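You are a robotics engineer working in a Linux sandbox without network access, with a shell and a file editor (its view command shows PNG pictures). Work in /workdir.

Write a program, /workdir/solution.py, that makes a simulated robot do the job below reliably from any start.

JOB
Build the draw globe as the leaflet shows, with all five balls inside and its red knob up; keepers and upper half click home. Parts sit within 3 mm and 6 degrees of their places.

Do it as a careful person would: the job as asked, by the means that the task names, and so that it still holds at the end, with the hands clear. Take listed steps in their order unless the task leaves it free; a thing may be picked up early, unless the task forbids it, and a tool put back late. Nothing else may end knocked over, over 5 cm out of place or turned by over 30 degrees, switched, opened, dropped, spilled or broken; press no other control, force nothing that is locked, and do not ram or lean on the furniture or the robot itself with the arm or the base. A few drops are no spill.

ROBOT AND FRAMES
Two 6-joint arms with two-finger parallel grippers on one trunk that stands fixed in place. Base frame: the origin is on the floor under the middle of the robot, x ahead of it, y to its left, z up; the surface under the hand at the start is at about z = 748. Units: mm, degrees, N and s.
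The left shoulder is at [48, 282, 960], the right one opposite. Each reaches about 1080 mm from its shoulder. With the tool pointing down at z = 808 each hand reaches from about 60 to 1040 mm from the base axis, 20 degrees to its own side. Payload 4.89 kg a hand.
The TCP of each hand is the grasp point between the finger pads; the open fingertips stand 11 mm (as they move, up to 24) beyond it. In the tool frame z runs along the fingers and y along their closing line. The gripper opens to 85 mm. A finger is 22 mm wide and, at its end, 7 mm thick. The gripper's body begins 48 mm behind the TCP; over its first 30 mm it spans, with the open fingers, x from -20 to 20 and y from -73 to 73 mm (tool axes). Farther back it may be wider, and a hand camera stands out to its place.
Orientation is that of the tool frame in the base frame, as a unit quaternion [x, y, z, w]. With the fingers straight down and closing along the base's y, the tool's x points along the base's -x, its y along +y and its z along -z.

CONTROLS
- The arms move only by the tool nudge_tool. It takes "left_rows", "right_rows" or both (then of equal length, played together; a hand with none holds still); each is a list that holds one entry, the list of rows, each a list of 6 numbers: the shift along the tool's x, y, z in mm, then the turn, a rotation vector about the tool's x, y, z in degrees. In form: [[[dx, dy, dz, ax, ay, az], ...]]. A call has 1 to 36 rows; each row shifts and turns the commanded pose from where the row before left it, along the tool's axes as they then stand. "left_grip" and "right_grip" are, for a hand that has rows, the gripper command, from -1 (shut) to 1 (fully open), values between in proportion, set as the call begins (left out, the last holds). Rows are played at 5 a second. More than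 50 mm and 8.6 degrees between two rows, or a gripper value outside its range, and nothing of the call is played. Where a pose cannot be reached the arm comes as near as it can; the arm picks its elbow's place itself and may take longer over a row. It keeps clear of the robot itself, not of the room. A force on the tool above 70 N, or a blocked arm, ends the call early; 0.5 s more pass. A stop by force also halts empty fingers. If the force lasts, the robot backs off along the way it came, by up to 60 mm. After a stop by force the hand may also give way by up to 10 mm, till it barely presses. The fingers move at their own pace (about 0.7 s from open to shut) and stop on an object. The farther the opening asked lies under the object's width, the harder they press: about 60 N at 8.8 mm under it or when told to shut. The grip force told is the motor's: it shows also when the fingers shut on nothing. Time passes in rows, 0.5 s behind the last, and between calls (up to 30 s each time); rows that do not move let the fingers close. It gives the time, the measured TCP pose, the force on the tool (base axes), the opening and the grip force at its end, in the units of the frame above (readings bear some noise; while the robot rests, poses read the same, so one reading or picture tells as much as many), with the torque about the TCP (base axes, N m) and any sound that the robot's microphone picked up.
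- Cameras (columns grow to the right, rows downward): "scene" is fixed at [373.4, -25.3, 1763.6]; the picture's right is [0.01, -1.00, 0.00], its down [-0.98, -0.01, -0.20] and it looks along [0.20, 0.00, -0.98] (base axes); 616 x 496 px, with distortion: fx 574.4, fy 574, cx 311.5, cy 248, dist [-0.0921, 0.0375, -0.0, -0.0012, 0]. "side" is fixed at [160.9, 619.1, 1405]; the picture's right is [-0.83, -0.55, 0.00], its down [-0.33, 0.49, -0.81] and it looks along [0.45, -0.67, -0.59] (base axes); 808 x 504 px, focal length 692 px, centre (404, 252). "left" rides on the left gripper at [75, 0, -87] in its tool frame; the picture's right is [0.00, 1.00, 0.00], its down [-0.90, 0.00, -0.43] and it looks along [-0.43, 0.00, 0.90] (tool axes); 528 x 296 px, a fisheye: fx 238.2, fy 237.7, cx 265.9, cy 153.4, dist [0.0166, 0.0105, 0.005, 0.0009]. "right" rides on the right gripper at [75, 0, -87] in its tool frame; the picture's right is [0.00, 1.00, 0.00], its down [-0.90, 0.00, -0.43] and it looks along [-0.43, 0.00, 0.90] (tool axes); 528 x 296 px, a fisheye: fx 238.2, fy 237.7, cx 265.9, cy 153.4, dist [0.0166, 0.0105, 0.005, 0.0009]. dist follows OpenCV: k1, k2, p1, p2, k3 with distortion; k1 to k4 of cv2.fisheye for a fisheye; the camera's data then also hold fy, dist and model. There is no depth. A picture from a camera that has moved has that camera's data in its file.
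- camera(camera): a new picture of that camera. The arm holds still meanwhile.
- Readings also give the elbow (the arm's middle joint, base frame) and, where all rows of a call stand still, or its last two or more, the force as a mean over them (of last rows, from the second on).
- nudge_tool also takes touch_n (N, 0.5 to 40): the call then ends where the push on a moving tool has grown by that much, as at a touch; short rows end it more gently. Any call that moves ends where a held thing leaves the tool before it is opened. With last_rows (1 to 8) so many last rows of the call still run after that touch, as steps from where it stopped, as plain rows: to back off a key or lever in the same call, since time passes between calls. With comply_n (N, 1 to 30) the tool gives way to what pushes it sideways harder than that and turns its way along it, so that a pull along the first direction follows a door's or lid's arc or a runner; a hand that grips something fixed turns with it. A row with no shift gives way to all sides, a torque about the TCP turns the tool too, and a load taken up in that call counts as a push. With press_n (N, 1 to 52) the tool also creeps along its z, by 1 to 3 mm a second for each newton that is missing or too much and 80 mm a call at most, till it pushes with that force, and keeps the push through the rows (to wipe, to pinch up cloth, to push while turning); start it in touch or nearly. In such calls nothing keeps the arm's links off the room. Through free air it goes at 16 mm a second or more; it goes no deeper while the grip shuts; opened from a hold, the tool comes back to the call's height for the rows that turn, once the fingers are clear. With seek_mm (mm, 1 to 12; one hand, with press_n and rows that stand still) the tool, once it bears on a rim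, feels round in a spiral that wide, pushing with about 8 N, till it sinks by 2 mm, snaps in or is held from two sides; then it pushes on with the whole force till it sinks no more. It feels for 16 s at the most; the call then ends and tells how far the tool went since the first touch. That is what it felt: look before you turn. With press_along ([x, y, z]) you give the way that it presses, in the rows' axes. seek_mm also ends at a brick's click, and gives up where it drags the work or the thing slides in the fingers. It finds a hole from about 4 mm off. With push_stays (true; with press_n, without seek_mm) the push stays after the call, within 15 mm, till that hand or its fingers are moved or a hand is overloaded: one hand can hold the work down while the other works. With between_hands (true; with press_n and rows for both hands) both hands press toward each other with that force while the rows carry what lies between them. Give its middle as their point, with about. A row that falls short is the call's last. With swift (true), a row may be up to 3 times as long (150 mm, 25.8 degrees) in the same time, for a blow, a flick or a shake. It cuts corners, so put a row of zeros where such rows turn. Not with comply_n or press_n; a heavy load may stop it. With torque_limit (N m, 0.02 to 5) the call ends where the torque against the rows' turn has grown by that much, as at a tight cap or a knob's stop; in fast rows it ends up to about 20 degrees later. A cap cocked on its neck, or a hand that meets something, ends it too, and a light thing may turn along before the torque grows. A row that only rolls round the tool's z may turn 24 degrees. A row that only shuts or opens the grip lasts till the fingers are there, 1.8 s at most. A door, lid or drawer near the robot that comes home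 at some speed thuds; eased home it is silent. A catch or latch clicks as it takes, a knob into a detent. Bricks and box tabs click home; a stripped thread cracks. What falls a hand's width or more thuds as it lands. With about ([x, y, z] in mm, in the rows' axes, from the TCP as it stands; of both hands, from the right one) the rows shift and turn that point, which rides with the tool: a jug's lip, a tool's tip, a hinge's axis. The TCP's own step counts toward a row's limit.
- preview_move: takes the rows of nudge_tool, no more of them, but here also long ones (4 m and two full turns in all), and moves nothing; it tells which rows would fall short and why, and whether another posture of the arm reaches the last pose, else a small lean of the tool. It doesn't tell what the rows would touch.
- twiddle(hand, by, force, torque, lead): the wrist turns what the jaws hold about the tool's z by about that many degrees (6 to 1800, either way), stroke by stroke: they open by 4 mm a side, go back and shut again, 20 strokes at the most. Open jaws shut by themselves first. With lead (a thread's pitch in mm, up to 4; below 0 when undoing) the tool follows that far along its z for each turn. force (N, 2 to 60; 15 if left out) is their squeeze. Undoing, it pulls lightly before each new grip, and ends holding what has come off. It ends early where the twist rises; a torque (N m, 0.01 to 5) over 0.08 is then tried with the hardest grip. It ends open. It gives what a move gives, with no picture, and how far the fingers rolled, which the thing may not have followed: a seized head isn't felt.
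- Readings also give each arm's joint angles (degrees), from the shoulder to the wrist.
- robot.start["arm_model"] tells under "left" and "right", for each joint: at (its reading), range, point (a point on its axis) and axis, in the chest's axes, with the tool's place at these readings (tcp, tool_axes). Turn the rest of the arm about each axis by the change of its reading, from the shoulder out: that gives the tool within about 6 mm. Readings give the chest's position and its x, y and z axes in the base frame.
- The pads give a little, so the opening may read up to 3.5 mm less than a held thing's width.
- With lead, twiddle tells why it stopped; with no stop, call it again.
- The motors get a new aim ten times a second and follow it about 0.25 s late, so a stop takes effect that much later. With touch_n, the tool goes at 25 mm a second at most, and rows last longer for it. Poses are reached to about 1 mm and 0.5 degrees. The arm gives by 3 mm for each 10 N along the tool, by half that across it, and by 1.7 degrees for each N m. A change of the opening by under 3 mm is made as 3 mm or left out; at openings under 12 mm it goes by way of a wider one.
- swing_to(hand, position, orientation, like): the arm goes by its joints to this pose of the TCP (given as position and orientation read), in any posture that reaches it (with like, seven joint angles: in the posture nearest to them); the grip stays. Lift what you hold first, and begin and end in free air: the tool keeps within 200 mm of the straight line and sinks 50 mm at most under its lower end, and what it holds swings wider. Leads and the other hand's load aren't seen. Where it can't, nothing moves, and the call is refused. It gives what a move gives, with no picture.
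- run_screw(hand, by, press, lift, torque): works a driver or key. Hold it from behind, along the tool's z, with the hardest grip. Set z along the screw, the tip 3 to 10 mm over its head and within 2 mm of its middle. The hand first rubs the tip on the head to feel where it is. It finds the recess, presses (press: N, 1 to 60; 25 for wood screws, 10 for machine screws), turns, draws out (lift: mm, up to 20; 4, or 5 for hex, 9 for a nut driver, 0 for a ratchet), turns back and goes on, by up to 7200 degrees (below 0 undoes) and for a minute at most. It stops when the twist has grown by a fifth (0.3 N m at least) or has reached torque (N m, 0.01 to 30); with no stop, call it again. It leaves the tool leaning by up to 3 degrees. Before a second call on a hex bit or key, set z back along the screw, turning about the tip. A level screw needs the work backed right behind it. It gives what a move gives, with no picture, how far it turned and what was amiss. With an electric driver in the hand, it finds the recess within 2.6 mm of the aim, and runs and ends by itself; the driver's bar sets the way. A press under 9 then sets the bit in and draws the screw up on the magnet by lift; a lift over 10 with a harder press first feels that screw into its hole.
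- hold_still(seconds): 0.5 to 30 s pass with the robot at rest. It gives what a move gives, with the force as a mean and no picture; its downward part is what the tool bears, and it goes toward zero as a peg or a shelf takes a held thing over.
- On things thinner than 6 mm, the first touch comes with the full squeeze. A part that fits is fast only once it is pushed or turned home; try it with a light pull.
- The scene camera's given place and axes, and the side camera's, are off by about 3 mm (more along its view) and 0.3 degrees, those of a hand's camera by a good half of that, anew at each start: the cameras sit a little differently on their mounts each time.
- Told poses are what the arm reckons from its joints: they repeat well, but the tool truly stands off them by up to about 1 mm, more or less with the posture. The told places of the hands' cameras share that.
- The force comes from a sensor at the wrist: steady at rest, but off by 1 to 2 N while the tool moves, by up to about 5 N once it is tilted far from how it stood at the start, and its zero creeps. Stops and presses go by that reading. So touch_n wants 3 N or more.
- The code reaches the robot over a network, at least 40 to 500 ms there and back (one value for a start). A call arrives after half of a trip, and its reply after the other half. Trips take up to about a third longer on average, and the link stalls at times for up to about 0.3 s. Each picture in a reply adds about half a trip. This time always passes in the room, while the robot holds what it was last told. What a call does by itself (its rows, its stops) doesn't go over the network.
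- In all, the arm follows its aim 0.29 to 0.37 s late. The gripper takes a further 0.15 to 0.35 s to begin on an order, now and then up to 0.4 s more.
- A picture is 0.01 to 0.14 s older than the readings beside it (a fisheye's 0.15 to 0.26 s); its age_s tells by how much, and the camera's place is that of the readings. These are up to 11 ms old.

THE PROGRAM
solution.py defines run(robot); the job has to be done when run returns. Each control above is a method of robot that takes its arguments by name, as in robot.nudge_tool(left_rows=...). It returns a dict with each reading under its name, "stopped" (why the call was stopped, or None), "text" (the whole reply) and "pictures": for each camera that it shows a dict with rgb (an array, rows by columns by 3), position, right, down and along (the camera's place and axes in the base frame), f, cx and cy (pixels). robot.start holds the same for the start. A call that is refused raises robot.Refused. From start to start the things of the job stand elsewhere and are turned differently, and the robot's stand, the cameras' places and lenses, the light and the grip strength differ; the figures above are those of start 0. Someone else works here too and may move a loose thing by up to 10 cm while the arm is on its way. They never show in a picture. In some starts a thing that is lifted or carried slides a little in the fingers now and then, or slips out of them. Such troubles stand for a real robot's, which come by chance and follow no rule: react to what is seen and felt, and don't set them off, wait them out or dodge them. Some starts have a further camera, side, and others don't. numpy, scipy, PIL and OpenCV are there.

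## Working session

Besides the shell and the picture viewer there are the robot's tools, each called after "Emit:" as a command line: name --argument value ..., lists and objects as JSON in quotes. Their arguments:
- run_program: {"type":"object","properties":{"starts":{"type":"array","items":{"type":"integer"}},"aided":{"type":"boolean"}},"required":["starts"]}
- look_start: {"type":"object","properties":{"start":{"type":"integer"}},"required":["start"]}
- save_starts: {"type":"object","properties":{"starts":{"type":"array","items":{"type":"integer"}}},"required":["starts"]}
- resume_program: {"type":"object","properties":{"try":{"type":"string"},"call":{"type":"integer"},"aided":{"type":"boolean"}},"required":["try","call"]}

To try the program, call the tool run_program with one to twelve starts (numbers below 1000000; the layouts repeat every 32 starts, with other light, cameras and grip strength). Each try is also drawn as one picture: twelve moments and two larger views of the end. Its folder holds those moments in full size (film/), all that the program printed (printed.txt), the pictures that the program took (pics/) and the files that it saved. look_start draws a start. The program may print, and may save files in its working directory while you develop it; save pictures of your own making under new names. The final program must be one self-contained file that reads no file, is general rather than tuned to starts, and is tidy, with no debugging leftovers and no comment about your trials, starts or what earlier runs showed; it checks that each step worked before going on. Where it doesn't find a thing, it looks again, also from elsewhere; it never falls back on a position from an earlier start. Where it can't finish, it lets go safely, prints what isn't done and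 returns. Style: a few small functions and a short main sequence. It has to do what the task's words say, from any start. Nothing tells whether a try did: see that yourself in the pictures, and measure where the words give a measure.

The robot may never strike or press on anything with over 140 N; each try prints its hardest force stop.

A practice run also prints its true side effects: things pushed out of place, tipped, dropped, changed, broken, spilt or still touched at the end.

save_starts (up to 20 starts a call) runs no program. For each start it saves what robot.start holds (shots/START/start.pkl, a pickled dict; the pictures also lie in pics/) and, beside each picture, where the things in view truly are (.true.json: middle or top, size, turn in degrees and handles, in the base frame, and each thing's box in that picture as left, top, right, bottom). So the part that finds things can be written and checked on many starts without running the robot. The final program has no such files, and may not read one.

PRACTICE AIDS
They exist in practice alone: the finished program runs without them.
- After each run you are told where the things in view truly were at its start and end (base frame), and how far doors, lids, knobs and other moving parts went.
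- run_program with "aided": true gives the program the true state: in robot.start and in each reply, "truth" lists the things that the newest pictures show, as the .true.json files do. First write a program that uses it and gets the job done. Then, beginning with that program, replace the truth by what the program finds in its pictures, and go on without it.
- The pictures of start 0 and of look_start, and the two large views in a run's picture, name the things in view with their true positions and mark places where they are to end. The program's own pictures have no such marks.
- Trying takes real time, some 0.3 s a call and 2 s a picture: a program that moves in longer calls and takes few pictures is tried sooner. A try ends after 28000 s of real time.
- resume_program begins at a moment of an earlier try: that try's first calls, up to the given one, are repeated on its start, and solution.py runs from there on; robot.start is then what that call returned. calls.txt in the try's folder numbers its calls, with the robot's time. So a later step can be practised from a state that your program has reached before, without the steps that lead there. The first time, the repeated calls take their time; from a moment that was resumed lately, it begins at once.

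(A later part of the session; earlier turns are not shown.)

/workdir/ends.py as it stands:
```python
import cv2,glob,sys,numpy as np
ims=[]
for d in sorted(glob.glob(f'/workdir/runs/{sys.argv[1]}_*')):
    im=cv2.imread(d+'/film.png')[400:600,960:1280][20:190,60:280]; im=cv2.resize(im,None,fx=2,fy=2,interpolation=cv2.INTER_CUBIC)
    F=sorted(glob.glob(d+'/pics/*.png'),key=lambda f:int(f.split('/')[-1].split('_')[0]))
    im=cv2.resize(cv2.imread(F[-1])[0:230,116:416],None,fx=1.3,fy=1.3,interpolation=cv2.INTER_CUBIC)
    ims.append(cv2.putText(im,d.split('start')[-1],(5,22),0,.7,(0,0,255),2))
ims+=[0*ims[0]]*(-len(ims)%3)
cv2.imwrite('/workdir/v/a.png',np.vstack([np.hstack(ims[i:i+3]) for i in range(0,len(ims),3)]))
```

```bash
cd /workdir && cat src/i_build.py
```

```text
# ------------------------------------------------------------------ building

OVERSHOOT = 6  # the loose uprights give way by about this before the wheel slides along the axle
SHORTFALLS = {UPRIGHTS: 11, LOWER_HALVES: 6, KEEPERS: 5, WHEELS: 5, BALLS: 12, UPPER_HALVES: 4}
FORCES = {UPRIGHTS: [10], KEEPERS: [15, 25], UPPER_HALVES: [25, 40, 52]}


def seats_for(cell, kind):
    """The free places for a part of this kind as the globe stands, and the direction from which it
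    comes onto them."""
    base = cell.base.pose
    uprights = [upright.pose for upright in cell.fitted(UPRIGHTS)]
    if kind is UPRIGHTS:
        seats = base @ PLACES[kind]
    elif kind is KEEPERS:
        seats = [upright @ pose(124 * Z) for upright in uprights]
    elif kind is LOWER_HALVES:
        one, other = (carry(upright, 104 * Z) for upright in uprights)
        seats = [pose((one + other) / 2, Z * np.degrees(np.arctan2(*(other - one)[1::-1])))]
    else:
        lower = cell.fitted(LOWER_HALVES)[0].pose
        if kind is WHEELS:
            return [lower @ pose(PLACES[kind][0][0, 3] * X)], lower[:3, 0]
        return [pose(carry(lower, -6 * Z)) if kind is BALLS else lower], Z
    return [seat for seat in seats if all(kind.apart(seat, part.pose)[0] > 30 for part in cell.fitted(kind))], Z


def sighted(cell, view, seat):
    """The seat's pose as this view has it, which cancels the arm's small errors of reckoning."""
    ghosts = [Thing(part.shape, part.pose) for part in cell.globe]
    refine(ghosts, [view], cell.things(*cell.globe), (1, 1, 0.3, 0.1, 0.1, 0.3), pose(seat[:3, 3]))
    return ghosts[0].pose @ inv(cell.base.pose) @ seat


def slide_in(arm, seat, entry):
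    """Moves the held part onto its seat; tells whether it got there. A wheel that misses the axle
    pushes the base off with hardly any force, so the axle has to bear a light push down on it."""
    kind = arm.load.kind
    touched = lower_onto(arm, seat, entry, 2.5 if kind is BALLS else OVERSHOOT)
    if shortfall(arm, seat, entry) > 3.5 and kind not in (WHEELS, BALLS):
        arm.press(10, -entry, seek_mm=3)
    if shortfall(arm, seat, entry) > SHORTFALLS[kind]:
        return False
    if kind is not WHEELS:
        return touched or kind is BALLS
    arm.shift(-min(0, shortfall(arm, seat, entry)) * entry, 2)
    level, borne = arm.tool, not arm.shift(-7 * Z, 1, touch_n=5)
    arm.move(level, 2)
    return borne


def insert(cell, arm):
    """Carries the held part to its seat, lines it up by sight and moves it in; gives that seat."""
    part = arm.load
    for attempt, sideways in enumerate((0, 0) if part.kind is WHEELS else (0, 0, 1, -1)):
        seats, entry = seats_for(cell, part.kind)
        seat = choose_seat(cell, arm, seats, entry)
        cell.go(arm, hover(arm, seat, entry))
        view = arm.look()
        if part.kind is not BALLS and has_slid(part.shape, arm.hold, arm.grasp_view, view):
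            raise Trouble('it slid in the fingers')
        if attempt or edge_share(cell.globe, [view], cell.things()) > 0.3:
            aside = pose(sideways * unit(np.cross(entry, arm.tool[:3, 1])))
            if slide_in(arm, aside @ sighted(cell, view, seat), entry):
                return seat
            arm.shift(STANDOFF * entry, 8)
        check_globe(cell, arm)
    raise Trouble('it does not go in')


def press_home(arm, forces):
    for force in forces:
        if not arm.clicked:
            arm.press(force, -Z)


def search(cell, kind):
    """Looks all round, and then closely, for parts of this kind. Balls that left the fingers over
    the bowl count as inside it once they are not found outside."""
    over_bowl = [part for part in cell.lost if part.kind is BALLS and length(cell.misfit(part)[0][:2]) < 75]
    take_stock(cell, survey(cell), 1140)
    for part in cell.loose(kind):
        with contextlib.suppress(Trouble):
            if part in cell.parts:
                inspect(cell, cell.nearer_arm(part), part)
    for part in over_bowl[:cell.lacking(BALLS) - len(cell.loose(BALLS))]:
        part.fitted = True
        cell.parts.append(part)
    cell.lost.clear()


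def confirm(cell, arm, part):
    """Looks at the globe after work on a part, which counts as loose again if it is not seen there."""
    views = check_globe(cell, arm)
    if part.kind not in CLICKING and likeness(part, views, cell.things()) < SURE:
        part.fitted = False
        raise Trouble('it is not seen in its place')


def fit_one(cell, kind):
    """Fetches one part of this kind and fits it; tells whether that kind is complete."""
    if not cell.loose(kind):
        search(cell, kind)
    elif grasp := fetch(cell, cell.loose(kind), *seats_for(cell, kind)):
        arm, part = grasp.arm, grasp.part
        arm.clicked = False
        seat = insert(cell, arm)
        press_home(arm, FORCES.get(kind, []))
        let_go(arm, part)
        part.fitted, part.doubt, part.pose = True, 1, seat
        if kind in CLICKING and not arm.clicked:
            with fingertips_on(cell, arm, part):
                press_home(arm, (30, 42, 52))
        if kind is not BALLS:
            confirm(cell, arm, part)
        elif not cell.lacking(kind):
            cell.lose(part)
        if kind in CLICKING and not arm.clicked:
            part.fitted = False
            raise Trouble('it did not click')
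    return not cell.lacking(kind)


def make_room(cell):
    """Moves aside a small part that would be hard to grasp beside the globe; tells if there is none."""
    for part in cell.loose(KEEPERS) + cell.loose(WHEELS) + cell.loose(BALLS):
        if cell.base.distance(part.middle[None]) < 40:
            now, later = (choose_lift(cell.arms, part, cell.things() + more).cost for more in ([], cell.finished_globe))
            if later > max(GOOD, now + 3):
                if grasp := fetch(cell, [part], open_places(cell, part), Z):
                    lay_down(cell, grasp.arm, grasp.seat)
                return False
    return True


def lead(cell, part, motions):
    """Takes hold of a fitted part, leads it slowly through small motions, and looks at the result."""
    grasp = choose_lift(cell.arms, part, cell.things())
    close_on(grasp, sighted(cell, reach_for(cell, grasp), part.pose) @ grasp.grip)
    for motion in motions:
        grasp.arm.move(motion @ grasp.arm.tool, 0.4)
    let_go(grasp.arm, part)
    confirm(cell, grasp.arm, part)


def true_up(cell):
    """Centres and rights the globe, or moves the wheel along the axle; tells if all was in place.
    Lifting the axle a little lets a leaning upright stand up again."""
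    axle = cell.base.pose @ PLACES[LOWER_HALVES][0]
    off = {part: cell.misfit(part)[0][0] for part in cell.globe[1:]}
    for half in cell.fitted(UPPER_HALVES) or cell.fitted(LOWER_HALVES):
        error = inv(axle) @ half.pose
        across, roll = error[1, 3], np.degrees(np.arctan2(-error[1, 2], error[2, 2]))
        astray = [wheel for wheel in cell.fitted(WHEELS) if abs(off[wheel] - off[half] / 2) > 1.5]
        worst = max(length(cell.misfit(part)[0]) for part in off if part.kind is not WHEELS)
        if worst > 2.1 or abs(roll) > 2 or any(abs(off[half]) > abs(off[wheel]) for wheel in astray):
            lead(cell, half, [nudge(axle, [-off[half], -across, 0, -roll, 0, 0]), pose(2.4 * Z), pose(-2.4 * Z)])
            return False
        for wheel in astray:
            past = OVERSHOOT * np.sign(off[wheel])
            lead(cell, wheel, [pose(way * axle[:3, 0]) for way in (-off[wheel] - past, past)])
            return False
    return True


def repeat(cell, name, times, step, *arguments):
    """Runs a step till it tells that nothing is left for it to do; tells whether that came about."""
    for _ in range(times):
        try:
            recover(cell)
            if step(cell, *arguments):
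                return True
        except Trouble as trouble:
            print(f'{name}: {trouble}')
    return False


def prepare(cell):
    views = find_bench(cell) + survey(cell)
    find_base(cell, views)
    take_stock(cell, views)
    return True


def build(cell):
    """Takes the leaflet's steps in turn, going back to one that has come undone."""
    for _ in range(len(PLACES) + 2):
        repeat(cell, 'making room', 4, make_room)
        kind = next(filter(cell.lacking, PLACES), None)
        if not kind or not repeat(cell, kind.name, cell.lacking(kind) + 10, fit_one, kind):
            return
        repeat(cell, 'truing up', 3, true_up)


def stand_clear(cell):
    with contextlib.suppress(Trouble):
        recover(cell)
    for arm in cell.arms:
        with contextlib.suppress(Trouble):
            if arm.load:
                arm.shift((TABLE_HEIGHT - arm.tool[2, 3]) * Z, 5, touch_n=5)
                let_go(arm, arm.load)
            cell.park(arm)


def faults(cell):
    """What is not done."""
    found = [f'{kind.name} not fitted ({cell.lacking(kind)})' for kind in PLACES if cell.lacking(kind)]
    for part in cell.globe[1:]:
        shift, angle = cell.misfit(part)
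        if length(shift) > 3 or angle > 6:
            found.append(f'{part.kind.name} {length(shift):.0f} mm and {angle:.0f} degrees off its place')
    return found


def run(robot):
    cell = Cell(robot)
    if repeat(cell, 'looking round', 2, prepare):
        build(cell)
    stand_clear(cell)
    print('Not done: ' + '; '.join(faults(cell)) if faults(cell) else 'The draw globe is built.')
```

```bash
cd /workdir && python ends.py 032; ls runs/032_start1032; tail -60 runs/032_start1032/calls.txt | cut -c1-220
```

```text
calls.txt
film
film.png
pics
printed.txt
solution.py
369 942.5 s nudge_tool
370 942.7 s camera
371 944.5 s nudge_tool
372 948.5 s nudge_tool
373 950.5 s nudge_tool
374 952.5 s nudge_tool
375 954.8 s nudge_tool
376 956.1 s nudge_tool
377 961.0 s nudge_tool
378 961.2 s camera
379 966.6 s nudge_tool
380 966.8 s camera
381 980.5 s nudge_tool
382 981.9 s nudge_tool
383 986.1 s nudge_tool
384 986.3 s camera
385 987.8 s nudge_tool
386 990.5 s nudge_tool
387 992.1 s nudge_tool
388 994.5 s nudge_tool
389 996.9 s nudge_tool
390 999.3 s nudge_tool
391 1000.5 s nudge_tool
392 1003.1 s nudge_tool
393 1006.8 s nudge_tool
394 1007.0 s camera
395 1012.7 s nudge_tool
396 1013.0 s camera
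397 1026.9 s nudge_tool
398 1028.3 s nudge_tool
399 1032.5 s nudge_tool
400 1032.7 s camera
401 1034.2 s nudge_tool
402 1036.9 s nudge_tool
403 1039.1 s nudge_tool
404 1044.1 s nudge_tool
405 1048.5 s nudge_tool
406 1049.9 s nudge_tool
407 1052.6 s nudge_tool
408 1059.3 s nudge_tool
409 1059.5 s camera
410 1064.9 s nudge_tool
411 1065.1 s camera
412 1078.4 s nudge_tool
413 1079.5 s nudge_tool
414 1083.7 s nudge_tool
415 1083.8 s camera
416 1085.4 s nudge_tool
417 1088.0 s nudge_tool
418 1089.7 s nudge_tool
419 1091.9 s nudge_tool
420 1094.3 s nudge_tool
421 1096.7 s nudge_tool
422 1098.1 s nudge_tool
423 1100.7 s nudge_tool
424 1104.4 s nudge_tool
425 1104.5 s camera
426 1110.1 s nudge_tool
427 1110.3 s camera
428 1123.7 s nudge_tool
```

View /workdir/v/a.png

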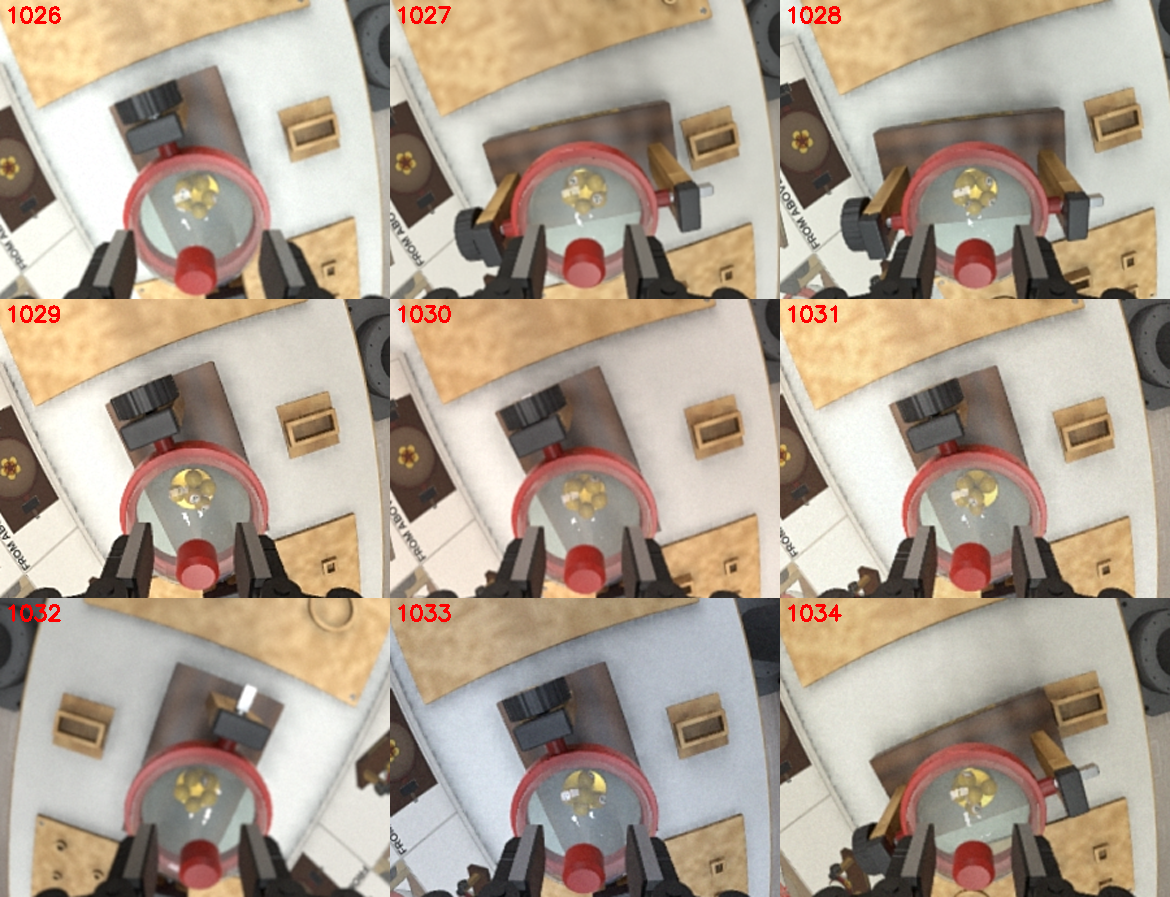

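```bash
cd /workdir && ls runs/032_start1032/film runs/032_start1032/pics | tail -40; cat runs/032_start1032/printed.txt; cat src/b_models.py
```

```text
396_right.json
396_right.png
398_right.json
398_right.png
400_right.json
400_right.png
402_right.json
402_right.png
404_right.json
404_right.png
406_right.json
406_right.png
410_right.json
410_right.png
414_right.json
414_right.png
417_right.json
417_right.png
425_right.json
425_right.png
427_right.json
427_right.png
432_left.json
432_left.png
442_left.json
442_left.png
444_left.json
444_left.png
449_right.json
449_right.png
458_right.json
458_right.png
460_right.json
460_right.png
464_left.json
464_left.png
475_left.json
475_left.png
477_left.json
477_left.png
The draw globe is built.


# ------------------------------------------------------------------ the hand

CAMERA_MOUNT = pose((75, 0, -87), -25.5 * Y) @ turned(Z, 90)
ALONG_X = turned(Y, 90)
DOWN = turned(Y, 180)


def fingertip(gap):
    """How far the fingertips stand beyond the TCP at this opening."""
    return np.sqrt(57.5 ** 2 - (gap / 2 - 5.5) ** 2) - 33


def finger_solids(gap):
    """The two pads with their backs, and the links behind them."""
    tip, pad = fingertip(gap), gap / 2
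    solids = [box(width, (pad + inner, pad + outer), (tip - back, tip - front), side)
              for width, inner, outer, back, front in
              [(22, 0, 7.5, 37.5, 0), (15, 7, 13.5, 37.5, 10), (28, 2, 24, 48, 36), (40, 0, 31, 85, 44)]
              for side in (np.eye(4), turned(Z, 180))]
    return solids[:4], solids[4:]


PAD_FACES = np.array(list(itertools.product(np.linspace(-10, 10, 11), (-0.5, 0.5), np.arange(-31, 0, 1.5))))
PALM = [rod(38, (-150, -63)), box(40, 60, (-70, -48))]
CAMERA_BODY = [box(44, 36, (-40, 3), CAMERA_MOUNT), box((30, 80), 24, (-125, -100))]
PAD_EDGES = np.array([((x, y * side, z), along) for side in (-1, 1) for x, y, z, along in
                      [(x, y, z, Z) for x, y in ((-11, 42.55), (11, 44.1)) for z in range(-22, 5, 2)]
                      + [(x, 42.55, z, X) for x in range(-6, 7, 2) for z in (10.7, -26.8)]])


def contact(shape, tool, gap):
    """How much of the pads lies on the shape, with the tool at this pose in the shape's frame."""
    faces = carry(tool, PAD_FACES * (1, gap, 1) + fingertip(gap) * Z)
    return (shape.distance(faces) < 0.8) @ (1 - (PAD_FACES[:, 0] / 13) ** 2)


@functools.cache
def gripper_shape(gap):
    pads, links = finger_solids(gap)
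    return Shape(pads + links + PALM)


@functools.cache
def gripper_points(gap, coarseness=1):
    """Points on the hand, each with the extra room that it wants: rows of x, y, z, room."""
    pads, links = finger_solids(gap)
    rows = []
    for solids, step, room in (pads, 3.5, 0), (links, 8, 2), (PALM + CAMERA_BODY, 14, 8):
        points = Shape(solids).surface(step * coarseness)
        rows.append(np.c_[points, np.full(len(points), room)])
    return np.vstack(rows)


# ------------------------------------------------------------------ the bench and the kit

def socket(x, y, size, foot, top):
    """The four walls of a holder."""
    (long, wide), at, wall = size, pose((x, y, 0)), 4.3
    return [wall_box for side in (at, at @ turned(Z, 180)) for wall_box in
            (box((long / 2 - wall, long / 2), wide, (foot, top), side),
             box(long - 2 * wall, (wide / 2 - wall, wide / 2), (foot, top), side))]


TABLE_HEIGHT = 740
BENCH = Shape(
    [box((-165, 135), (125, 290), (0, 8)), box((-165, 135), (-295, -125), (0, 8)),
     box((-160, -100), 60, (0, 4)), *socket(-130, 0, (55, 27), 4, 16),
     *socket(-45, 190, (33, 25), 8, 26), *socket(-45, 255, (33, 25), 8, 26),
     *socket(-120, 190, (20, 24.5), 8, 16), *socket(-120, 255, (20, 24.5), 8, 16)],
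    bulk=[rod(22, (8, 15), pose((65, 208, 0)))]
    + [rod(8, (8, 16), pose((x, y, 0))) for x, y in
       [(-125, -155), (-125, -210), (-125, -265), (-70, -183), (-70, -237)]],
    step=6)
TABLE = Shape([box((-207, 600), 2400, (-60, 0))])
LEANING = pose(154 * X, 28.5 * Y)
LEAFLET = Shape([box((0, 3), 420, (0, 306), LEANING)], bulk=[box((0, 200), 420, (0, 306), LEANING)], step=8)
SHIRTS = Shape([box((-148, 72), (387, 580), (0, 62))])
OTHER_TRAY = Shape([box((-165, 135), (-525, -360), (0, 8))])
OTHER_KIT = Shape([box((-165, 135), (-1000, -535), (0, 50)), rod(27, (8, 35), pose((-60, -410, 0))),
                   box((-145, -115), (-500, -395), (8, 26)), rod(46, (8, 60), pose((65, -445, 0))),
                   rod(55, (45, 114), pose((65, -445, 0))), box((48, 82), (-540, -350), (105, 115)),
                   box((0, 200), (-1000, -400), (0, 306), LEANING)])

BASE = Shape([box(190, 110, (0, 24))],
             [box((x - 7.6, x + 7.6), 23.4, (6, 24)) for x in (-73, 73)], step=4)
UPRIGHT = Shape([box(14, 34, (18, 117.8)), box(14, 22, (0, 18))], [box(14, 10, (100, 117.8))])
KEEPER = Shape([box(16, 34, 12), box(13.4, 9, (-14.5, -6))], step=2)
WHEEL = Shape([rod(21.6, 16, ALONG_X)], marks=[box(16, 15.6, 15.6)], step=2)
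BALL = Shape([ball(7.5)])
LOWER_HALF = Shape(
    [rod(54, 13.6), rod(6.8, 129, ALONG_X), rod(4, 166, ALONG_X),
     box((82.5, 100), 8, 8), box((-100, -82.5), 8, 8)],
    [rod(47, 13.6), ball(47), box(110, 110, (6.8, 60))],
    marks=[rod(19, (-44.6, -44.5))], bulk=[ball(50), rod(18, (-56, -47))])
UPPER_HALF = Shape([rod(54, (7, 12)), rod(46, (0, 7)), rod(12, (55, 73))],
                   [rod(43, (0, 12)), box(110, 110, (-60, 0))], bulk=[ball(50, (0, 0, 7))])


def spins(axis, step):
    return [turned(axis, angle) for angle in range(0, 360, step)]


class Kind:
    """A kind of thing. It may lie in any of its `rests`; `twins` are the turns that leave it the
    same. `pinches` are frames whose y is a line along which the fingers may close on it, each
    with the width there; the fingers come in at the `angles`, `depths` and `offsets` about it."""

    def __init__(self, name, shape, colour, rests, twins, slack, pinches=(), angles=(), depths=(), offsets=(0,)):
        self.name, self.shape, self.colour, self.slack = name, shape, colour, slack
        self.rests, self.twins = np.array(rests), np.array(twins)
        self.choices = pinches, angles, depths, offsets
        self.size = length(shape.bounds[2])

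    def apart(self, one, other):
        """By how many mm and how many degrees two poses of it differ."""
        shift = length(carry(one, self.shape.bounds[1][:3, 3]) - carry(other, self.shape.bounds[1][:3, 3]))
        trace = np.trace((inv(one) @ other @ self.twins)[:, :3, :3], axis1=1, axis2=2).max()
        return np.array([shift, np.degrees(np.arccos(np.clip((trace - 1) / 2, -1, 1)))])

    def all_ways(self, poses):
        """The poses, each turned in the ways that leave the part the same."""
        return np.array([where @ twin for where in poses for twin in self.twins[::len(self.twins) // 13 + 1]])

    def probes(self):
        """Points inside it, just outside it, on its edges and on its surface."""
        random = np.random.default_rng(0)
        _, frame, half = self.shape.bounds
        margin = 4 + self.size / 20
        points = carry(frame, random.uniform(-1, 1, (30000, 3)) * (half + margin + 2))
        depth = self.shape.distance(points)
        plain = Shape(self.shape.solids, self.shape.holes + self.shape.marks).distance(points) < -1.5
        return (points[plain][:60], points[np.abs(depth - margin) < 2][:60],
                random.permutation(self.shape.creases[:, 0])[:120],
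                random.permutation(self.shape.points)[:100])

    def grips(self):
        """The TCP's poses on the part, the widths there, and the shares of the best contact."""
        found = []
        for (frame, width), angle, depth, offset, flip in itertools.product(*self.choices, HALF_TURNS):
            grip = frame @ DOWN @ turned(Y, angle) @ pose((offset, 0, depth - fingertip(width))) @ flip
            if self.shape.distance(carry(grip, gripper_points(width + 8)[::3, :3]), True).min() > 1:
                found.append((grip, width, contact(self.shape, grip, width)))
        grips, widths, contacts = map(np.array, zip(*found))
        return grips, widths, contacts / contacts.max()


class Part(Thing):
    def __init__(self, kind, where):
        super().__init__(kind.shape, where, doubt=2)
        self.kind, self.fitted = kind, False
        self.snags = []  # tool poses at which grasping it was tried in vain
        self.laid_at = np.zeros(3)

    def settle(self, supports):
        """Lays it level, and onto its support, if it nearly lies so."""
        up, middle = self.pose[2, :3], self.middle
        level = unit(np.where(np.abs(up) < 0.05, 0, up))
        self.pose = self.pose @ pose(turn=np.degrees(np.cross(level, up)))
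        self.pose = pose(middle - self.middle) @ self.pose
        gap = distance(supports, carry(self.pose, self.shape.points), True).min()
        if -2 - self.kind.size / 20 < gap < 6:
            self.pose = pose(-gap * Z) @ self.pose


DARK, WOOD, WALNUT, RED, YELLOW, EDGE, ROOM = range(7)
LEVEL = [np.eye(4)]
ANY_FACE = [*spins(X, 180), turned(X, 90), turned(Y, 90)]
HALF_TURNS = spins(Z, 180)
FIXED = 1e-3
SLIDING = 4, 4, FIXED, FIXED, FIXED, 3
ROLLING = 3, 3, 1.5, FIXED, FIXED, FIXED
TUMBLING = 3, 3, 1.5, 5, 5, 5
ALL_ROUND = range(-165, 181, 15)
BENCHES = Kind('bench', BENCH, WOOD, LEVEL, LEVEL, SLIDING)
BASES = Kind('base', BASE, WALNUT, LEVEL, HALF_TURNS, SLIDING)
UPRIGHTS = Kind('upright', UPRIGHT, WOOD, ANY_FACE, HALF_TURNS, TUMBLING,
                [(pose(z * Z, yaw * Z), width) for z in (30, 65, 100) for yaw, width in ((0, 34), (90, 14))],
                ALL_ROUND, (0, 4, 8, 15))
KEEPERS = Kind('keeper', KEEPER, DARK, ANY_FACE, HALF_TURNS, TUMBLING,
               [(np.eye(4), 34), (turned(Z, 90), 16), (pose(-4.25 * Z, 90 * X), 20.5)],
               ALL_ROUND, (-2.5, -1.5, -0.5, 1, 3, 5), (-3, 0, 3))
WHEELS = Kind('hand wheel', WHEEL, DARK, [ALONG_X, *spins(X, 30)[:3]],
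              [a @ b for a in spins(X, 90) for b in HALF_TURNS], TUMBLING,
              [(spin, 43) for spin in spins(X, 15)[:12]], ALL_ROUND, (-1, 2, 6, 10), (-4, 0, 4))
BALLS = Kind('ball', BALL, YELLOW, LEVEL, spins(Z, 30), ROLLING, [(spin, 15) for spin in spins(Z, 15)[:12]],
             (-45, -30, -15, 0, 15, 30, 45), (2, 3.5, 5), (-8.5, -5, 0, 5, 8.5))
LOWER_HALVES = Kind('lower half', LOWER_HALF, RED, LEVEL, HALF_TURNS, TUMBLING,
                    [(side @ turned(Z, yaw) @ pose(51 * Y), 8) for side in HALF_TURNS for yaw in range(-40, 41, 20)]
                    + [(side @ pose(67 * X, roll * X), 13.6) for side in HALF_TURNS for roll in range(-90, 91, 15)],
                    range(-30, 31, 15), (2, 4))
UPPER_HALVES = Kind('upper half', UPPER_HALF, RED, [turned(X, 128), *LEVEL], spins(Z, 5), TUMBLING,
                    [(spin @ pose(66 * Z), 24) for spin in spins(Z, 20)[:9]]
                    + [(spin @ pose((0, 48.5, 9.5), 180 * Y), 11) for spin in spins(Z, 20)],
                    range(-75, 76, 15), (1, 4, 7), (-3, 0, 3))

# The parts' places on the base, whose name plate faces -y, in the order of the leaflet's steps.
PLACES = {UPRIGHTS: [pose((x, 0, 6.2)) for x in (-73, 73)],
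          LOWER_HALVES: [pose((0, 0, 110))],
          KEEPERS: [pose((x, 0, 130.2)) for x in (-73, 73)],
          WHEELS: [pose((90.5, 0, 110))],
          BALLS: [pose((0, 0, 92))] * 5,
          UPPER_HALVES: [pose((0, 0, 110))]}
CLICKING = KEEPERS, UPPER_HALVES
```

View /workdir/runs/032_start1032/film.png

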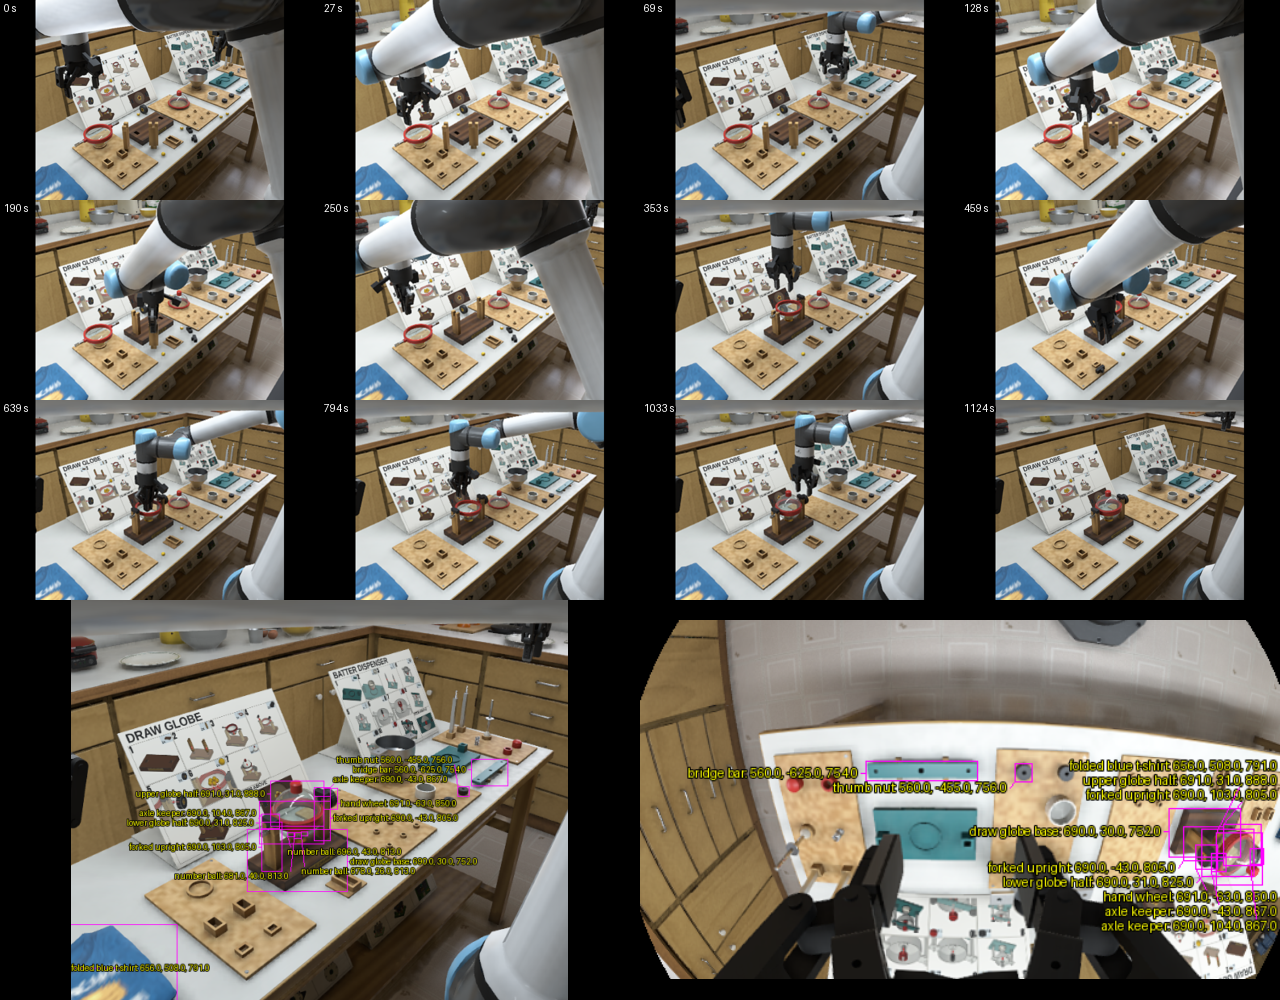

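```bash
cd /workdir && ls runs | head -40; ls exp; for d in runs/00[1-4]*; do echo $d $(ls $d/pics | wc -l); done; ls v | head -50; cat mont.py; cat crop.py
```

```text
003_start0
004_start12
005_start12
006_start12
007_start12
008_start12
009_start12
010_start12
011_start12
012_start12
013_start12
014_start12
015_start0
015_start1
015_start14
015_start16
015_start2
015_start3
015_start4
015_start5
015_start6
015_start7
015_start8
015_start9
016_start1
016_start14
016_start15
016_start16
016_start17
016_start21
016_start24
016_start27
016_start3
016_start5
016_start8
016_start9
017_start5
018_start0
018_start17
018_start21
collect.py
e1.py
e2.py
e3.py
e4.py
e5.py
e6.py
log.py
tu.py
util.py
runs/003_start0 0
runs/004_start12 0
a.jpg
a.png
b.jpg
b.png
c.jpg
ends.png
g00_base.png
g01_base.png
g02_base.png
g03_base.png
g04_lower.png
g05_lower.png
g06_lower.png
g07_lower.png
g08_keeper.png
g09_keeper.png
g10_keeper.png
g11_keeper.png
g12_keeper.png
g13_tray.png
g14_tray.png
g15_tray.png
g16_upright.png
g17_upright.png
g18_upright.png
g19_upright.png
g20_upright.png
g21_wheel.png
g22_wheel.png
g23_wheel.png
g24_wheel.png
g25_upper.png
g26_upper.png
g27_upper.png
g28_upper.png
g29_tray2.png
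g30_tray2.png
g31_tray2.png
m.jpg
m0.jpg
m1.jpg
m1.png
m2.jpg
m3.jpg
mount12.pkl
import sys,cv2,numpy as np,glob
out,scale,cols=sys.argv[1],float(sys.argv[2]),int(sys.argv[3])
T=[]
for f in sys.argv[4:]:
    im=cv2.imread(f); im=cv2.resize(im,None,fx=scale,fy=scale,interpolation=cv2.INTER_CUBIC if scale>1 else cv2.INTER_AREA)
    cv2.putText(im,f.split('/')[-1][:-4],(4,16),0,0.5,(0,200,0),2); T.append(im)
h=max(t.shape[0] for t in T); w=max(t.shape[1] for t in T)
T=[np.pad(t,((0,h-t.shape[0]),(0,w-t.shape[1]),(0,0))) for t in T]
while len(T)%cols: T.append(np.zeros_like(T[0]))
cv2.imwrite(out,np.vstack([np.hstack(T[i:i+cols]) for i in range(0,len(T),cols)]),[1,93])
import sys,cv2
f,x0,y0,x1,y1,s,o=sys.argv[1],*map(int,sys.argv[2:7]),sys.argv[7]
im=cv2.imread(f)[y0:y1,x0:x1]
cv2.imwrite(o,cv2.resize(im,None,fx=s,fy=s,interpolation=cv2.INTER_CUBIC))ls: cannot access 'runs/003_start0/pics': No such file or directory
ls: cannot access 'runs/004_start12/pics': No such file or directory
```

```bash
cd /workdir && cat src/g_cell.py
```

```text
# ------------------------------------------------------------------ keeping track of the scene

SURVEY = [(-30, 280, 90), (-30, 90, 90), (60, 60, 15), (60, 250, 15),
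          (-90, 250, -15), (-90, 60, -15), (-30, 200, -90), (-30, 40, -90)]


def hand_down(at, yaw=0, tilt=0):
    return pose(at, yaw * Z) @ DOWN @ turned(Y, tilt)


def gaze(point, reach, yaw, tilt):
    """The tool pose that puts the point in the middle of its camera's picture."""
    return hand_down(point, yaw, tilt) @ pose(turn=turn_of(CAMERA_MOUNT)) @ pose(-reach * Z) @ inv(CAMERA_MOUNT)


class Cell:
    """The two arms, and what is known to stand before them."""

    def __init__(self, robot):
        self.arms = Arm(robot, 'left'), Arm(robot, 'right')
        self.table = Thing(TABLE, pose((450, 0, TABLE_HEIGHT)))
        self.bench = self.base = None
        self.around, self.parts, self.lost = [], [], []
        self.survey_spins = itertools.cycle((0, 12, -12))

    def loose(self, kind):
        return [part for part in self.parts if part.kind is kind and not part.fitted]

    def fitted(self, kind):
        return [part for part in self.parts if part.kind is kind and part.fitted]

    def lacking(self, kind):
        return len(PLACES[kind]) - len(self.fitted(kind))

    def lose(self, part):
        """Counts a part as missing until a search tells where it is."""
        self.parts.remove(part)
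        self.lost.append(part)

    def place_of(self, part):
        return min(PLACES[part.kind], key=lambda place: part.kind.apart(part.pose, self.base.pose @ place)[0])

    def misfit(self, part):
        """The shift, in the base's axes, and the angle by which a part is off its place."""
        here, place = inv(self.base.pose) @ part.pose, self.place_of(part)
        return Thing(part.shape, here).middle - Thing(part.shape, place).middle, part.kind.apart(here, place)[1]

    @property
    def finished_globe(self):
        return [Thing(kind.shape, self.base.pose @ place) for kind in PLACES for place in PLACES[kind][:2]]

    @property
    def globe(self):
        """The base and the parts that are built onto it."""
        return [part for part in self.parts if part.fitted and part.kind is not BALLS]

    @property
    def supports(self):
        trays = [thing for thing in self.around if thing.shape is OTHER_TRAY]
        return [thing for thing in (self.table, self.bench, *trays, *self.globe) if thing]

    @property
    def overhead(self):
        """The layer in which a loose part might stand unseen."""
        height = 100 if len(self.fitted(UPRIGHTS)) == 2 else 140
        return Thing(Shape([box(4000, 4000, (0, height))]), pose(TABLE_HEIGHT * Z), 3)

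    def things(self, *but):
        loose = [part for part in self.parts if not part.fitted]
        return [thing for thing in dict.fromkeys(self.supports + self.around + loose) if thing not in but]

    def evidence(self, views, region, step, *but):
        backdrop = [thing for thing in self.things(self.table, *but) if thing.shape is not SHIRTS]
        return Evidence(views, region, step, [thing for thing in self.supports if thing not in but], backdrop)

    def go(self, arm, goal):
        if not arm.play(arm.route(goal, self.things(arm.load), self.overhead)):
            arm.play([])
            raise Trouble(f'the {arm.name} arm was stopped on its way')

    def park(self, arm):
        goal = hand_down((480, 560 * arm.side, 1120))
        if length(arm.tool[:3, 3] - goal[:3, 3]) > 20:
            self.go(arm, goal)

    def nearer_arm(self, part):
        return self.arms[int(part.middle[1] < 0)]

    def make_way(self, arm):
        self.park(self.arms[self.arms[0] is arm])

    def look_at(self, arm, point, yaws, reach=240, at=()):
        """Pictures of a point from about these directions, taken with the hand overhead."""
        self.make_way(arm)
        spin, tilt, back = np.array(list(itertools.product(ALL_ROUND, (0, -15, 15), (0, 30, 60, 100)))).T
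        things, views = self.things(arm.load), []
        for yaw in yaws:
            tools = np.array([gaze(point, *choice) for choice in zip(reach + back, yaw + spin, tilt)])
            rays = point + np.linspace(0.12, 0.9, 25)[:, None, None] * ((tools @ CAMERA_MOUNT)[:, :3, 3] - point)
            hidden = (distance(self.things(arm.load, *at), rays) < 6).any(0)
            cost = (spin / 45) ** 2 + np.abs(tilt) / 30 + back / 60 + 2 * hidden + arm.strain(tools)
            self.go(arm, tools[np.argmin(cost + 30 * arm.risk(tools, things + [self.overhead]))])
            views.append(arm.look())
        return views


def find_bench(cell):
    """Looks down from high up until the trays are found, and sets out what stands by them."""
    views = []
    for ahead in 560, 700, 450:
        for arm in cell.arms:
            arm.shift((1100 - arm.tool[2, 3]) * Z, 40, gap=85)
            arm.move(hand_down((ahead, 260 * arm.side, 1100)), 40)
            views.append(arm.look())
        region = box((300, 1050), 1300, (TABLE_HEIGHT - 8, TABLE_HEIGHT + 32))
        bench, like = cell.evidence(views, region, 4).find(BENCHES, [], 4)
        if like > LIKELY:
            cell.bench, cell.table.pose, bench.doubt = bench, bench.pose, 1
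            leaflets = [Thing(LEAFLET, bench.pose @ pose(y * Y), 4) for y in range(-81, 82, 3)]
            cell.around = [Thing(SHIRTS, bench.pose, 2), Thing(OTHER_KIT, bench.pose, 3), Thing(OTHER_TRAY, bench.pose),
                           max(leaflets, key=lambda leaflet: edge_share([leaflet], views))]
            return views
    raise Trouble('the bench with the kit was not found')


def survey(cell):
    """Pictures of the whole bench, from slightly other places each time."""
    views, spin = [], next(cell.survey_spins)
    for arm in cell.arms:
        side = arm.side * np.sign(cell.bench.pose[1, 1])
        for x, y, yaw in SURVEY:
            point = carry(cell.bench.pose, x * X + y * side * Y)
            views += cell.look_at(arm, point, [yaw * arm.side + spin], 300)
    return views


def plate_side(base, views, things):
    """Above 0 if the brass name plate is on the base's -y face, below 0 if on the other."""
    lead = 0
    for side in -1, 1:
        face = base.pose @ pose(55 * side * Y)
        facing = [view for view in views if side * unit(carry(inv(face), view.camera[:3, 3]))[1] > 0.25]
        plate, blank = (colour_at(carry(base.pose, np.array([(x, 55.3 * side, z) for x in xs for z in (9, 12, 15)])),
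                                  WOOD, facing, things) for xs in (range(-40, 41, 4), (-85, -75, -65, 65, 75, 85)))
        if len(plate) > 40 and len(blank) > 8:
            lead -= side * (np.mean(plate) - np.mean(blank) - 0.3)
    return lead


def find_base(cell, views):
    """Finds the base and which way it faces, and tunes both cameras on it and on the trays."""
    for _ in range(3):
        base, like = cell.evidence(views, box((-210, 170), 600, (-8, 32), cell.bench.pose), 4).find(BASES, [], 3)
        lead = plate_side(base, views, [base, *cell.things()])
        if like > LIKELY and abs(lead) > 0.15:
            break
        views += survey(cell)
    else:
        raise Trouble('the base, or its name plate, was not found')
    base.pose, base.fitted, base.doubt = base.pose @ turned(Z, 180 * (lead < 0)), True, 1
    cell.base, cell.parts = base, [base]
    refine([cell.bench], views, [base], SLIDING)
    for arm in cell.arms:
        calibrate(arm, [view for view in views if view.arm is arm], [cell.bench, base])
    refine([base], views, [], SLIDING)


def read_turn(cell, part, views):
    """Settles the turn of a round part, which its outline hardly tells."""
    if part.kind is WHEELS:
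        read_roll(part, views)
    if part.kind is BALLS:
        part.pose = pose(part.middle, turn_of(cell.bench.pose))
    if part.kind is LOWER_HALVES:
        scan(part, [part.pose @ turned(Z, angle) for angle in np.arange(0, 180, 1.5)], views, cell.things(part))
        refine([part], views, cell.things(part), SLIDING)


def take_stock(cell, views, width=840):
    """Finds all the loose parts afresh, the large ones first."""
    cell.parts = [part for part in cell.parts if part.fitted]
    evidence = cell.evidence(views, box((-216, 220), width, (-7.5, 135), cell.bench.pose), 3)
    for kind in UPPER_HALVES, LOWER_HALVES, UPRIGHTS, WHEELS, KEEPERS, BALLS:
        for _ in range(cell.lacking(kind)):
            part, like = evidence.find(kind, cell.things())
            if like > LIKELY / 2:
                read_turn(cell, part, nearest_views(views, part.middle))
                cell.parts.append(part)
                evidence.explain([part])


def relocate(cell, part, views):
    """Fits a loose part to new views, searching round its place if need be; gives its likeness."""
    others = cell.things(part)
    refine([part], views, others, part.kind.slack)
    part.settle(cell.supports)
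    like = np.nan_to_num(likeness(part, views, others))
    size = part.kind.size
    for reach, step, enough in (size + 130, 3, SURE if part.snags else LIKELY), (size + 15, 1 + size / 40, SURE):
        if like > enough:
            continue
        region = box(2 * reach, 2 * reach, (-7.5, min(150, part.middle[2] - TABLE_HEIGHT + reach)),
                     pose((*part.middle[:2], TABLE_HEIGHT)))
        found, found_like = cell.evidence(views, region, step, part).find(part.kind, others)
        if found_like > max(like, LIKELY / 2):
            part.pose, like = found.pose, found_like
    read_turn(cell, part, views)
    return like


def inspect(cell, arm, part):
    """Looks closely at a loose part and checks on its neighbours, any of which may have been moved."""
    expected = part.pose
    for _ in range(3):
        point = part.middle
        views = cell.look_at(arm, point, (100 * arm.side, 0, -100 * arm.side), at=[part])
        for other in [other for other in cell.parts if not other.fitted and other is not part]:
            if length(other.middle - point) < 170 and likeness(other, views, cell.things()) < LIKELY:
                if relocate(cell, other, views) < LIKELY:
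                    cell.parts.remove(other)
        if relocate(cell, part, views) < LIKELY and length(part.middle - point) < 25:
            break
        if length(part.middle - point) < 25:
            return views
    part.pose = expected
    cell.lose(part)
    raise Trouble('it is not where it was')


def follow_base(cell, views):
    """Fits the base to new views and takes the globe along; tells whether it was still about there."""
    base, before, others = cell.base, cell.base.pose, cell.things(cell.base)
    scan(base, [before @ pose(shift * X) for shift in range(-20, 21)], views, others)
    refine([base], views, others, SLIDING)
    like = np.nan_to_num(likeness(base, views, others))
    if like < SURE:
        evidence = cell.evidence(views, box(460, 400, (-8, 32), before), 4, *cell.globe)
        found, found_like = evidence.find(BASES, cell.things(*cell.globe), 3)
        better = found_like > max(LIKELY, like)
        base.pose = found.pose @ turned(Z, 180 * (found.pose[:3, 0] @ before[:3, 0] < 0)) if better else before
    for part in cell.globe[1:]:
        part.pose = base.pose @ inv(before) @ part.pose
    return like >= SURE


def check_globe(cell, arm):
    """Looks at the globe as it stands, finds it again if it was moved, and fits its parts anew."""
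    for _ in range(3):
        point = carry(cell.base.pose, 40 * Z * min(2, len(cell.globe) - 1))
        views = cell.look_at(arm, point, (70 * arm.side, -70 * arm.side), 260, cell.globe)
        if follow_base(cell, views):
            break
    for part in cell.globe[1:]:
        place, others = cell.base.pose @ cell.place_of(part), cell.things(part)
        plays = [turned(Y, way / 2) if part.kind is UPRIGHTS else pose(way * X)
                 for way in range(-6, 17 if part.kind is WHEELS else 7)]
        scan(part, place @ plays, views, others)
        refine([part], views, others, (1, 1, FIXED, 0.5, 1, 0.5), pose(part.pose[:3, 3], turn_of(place)))
    return views
```

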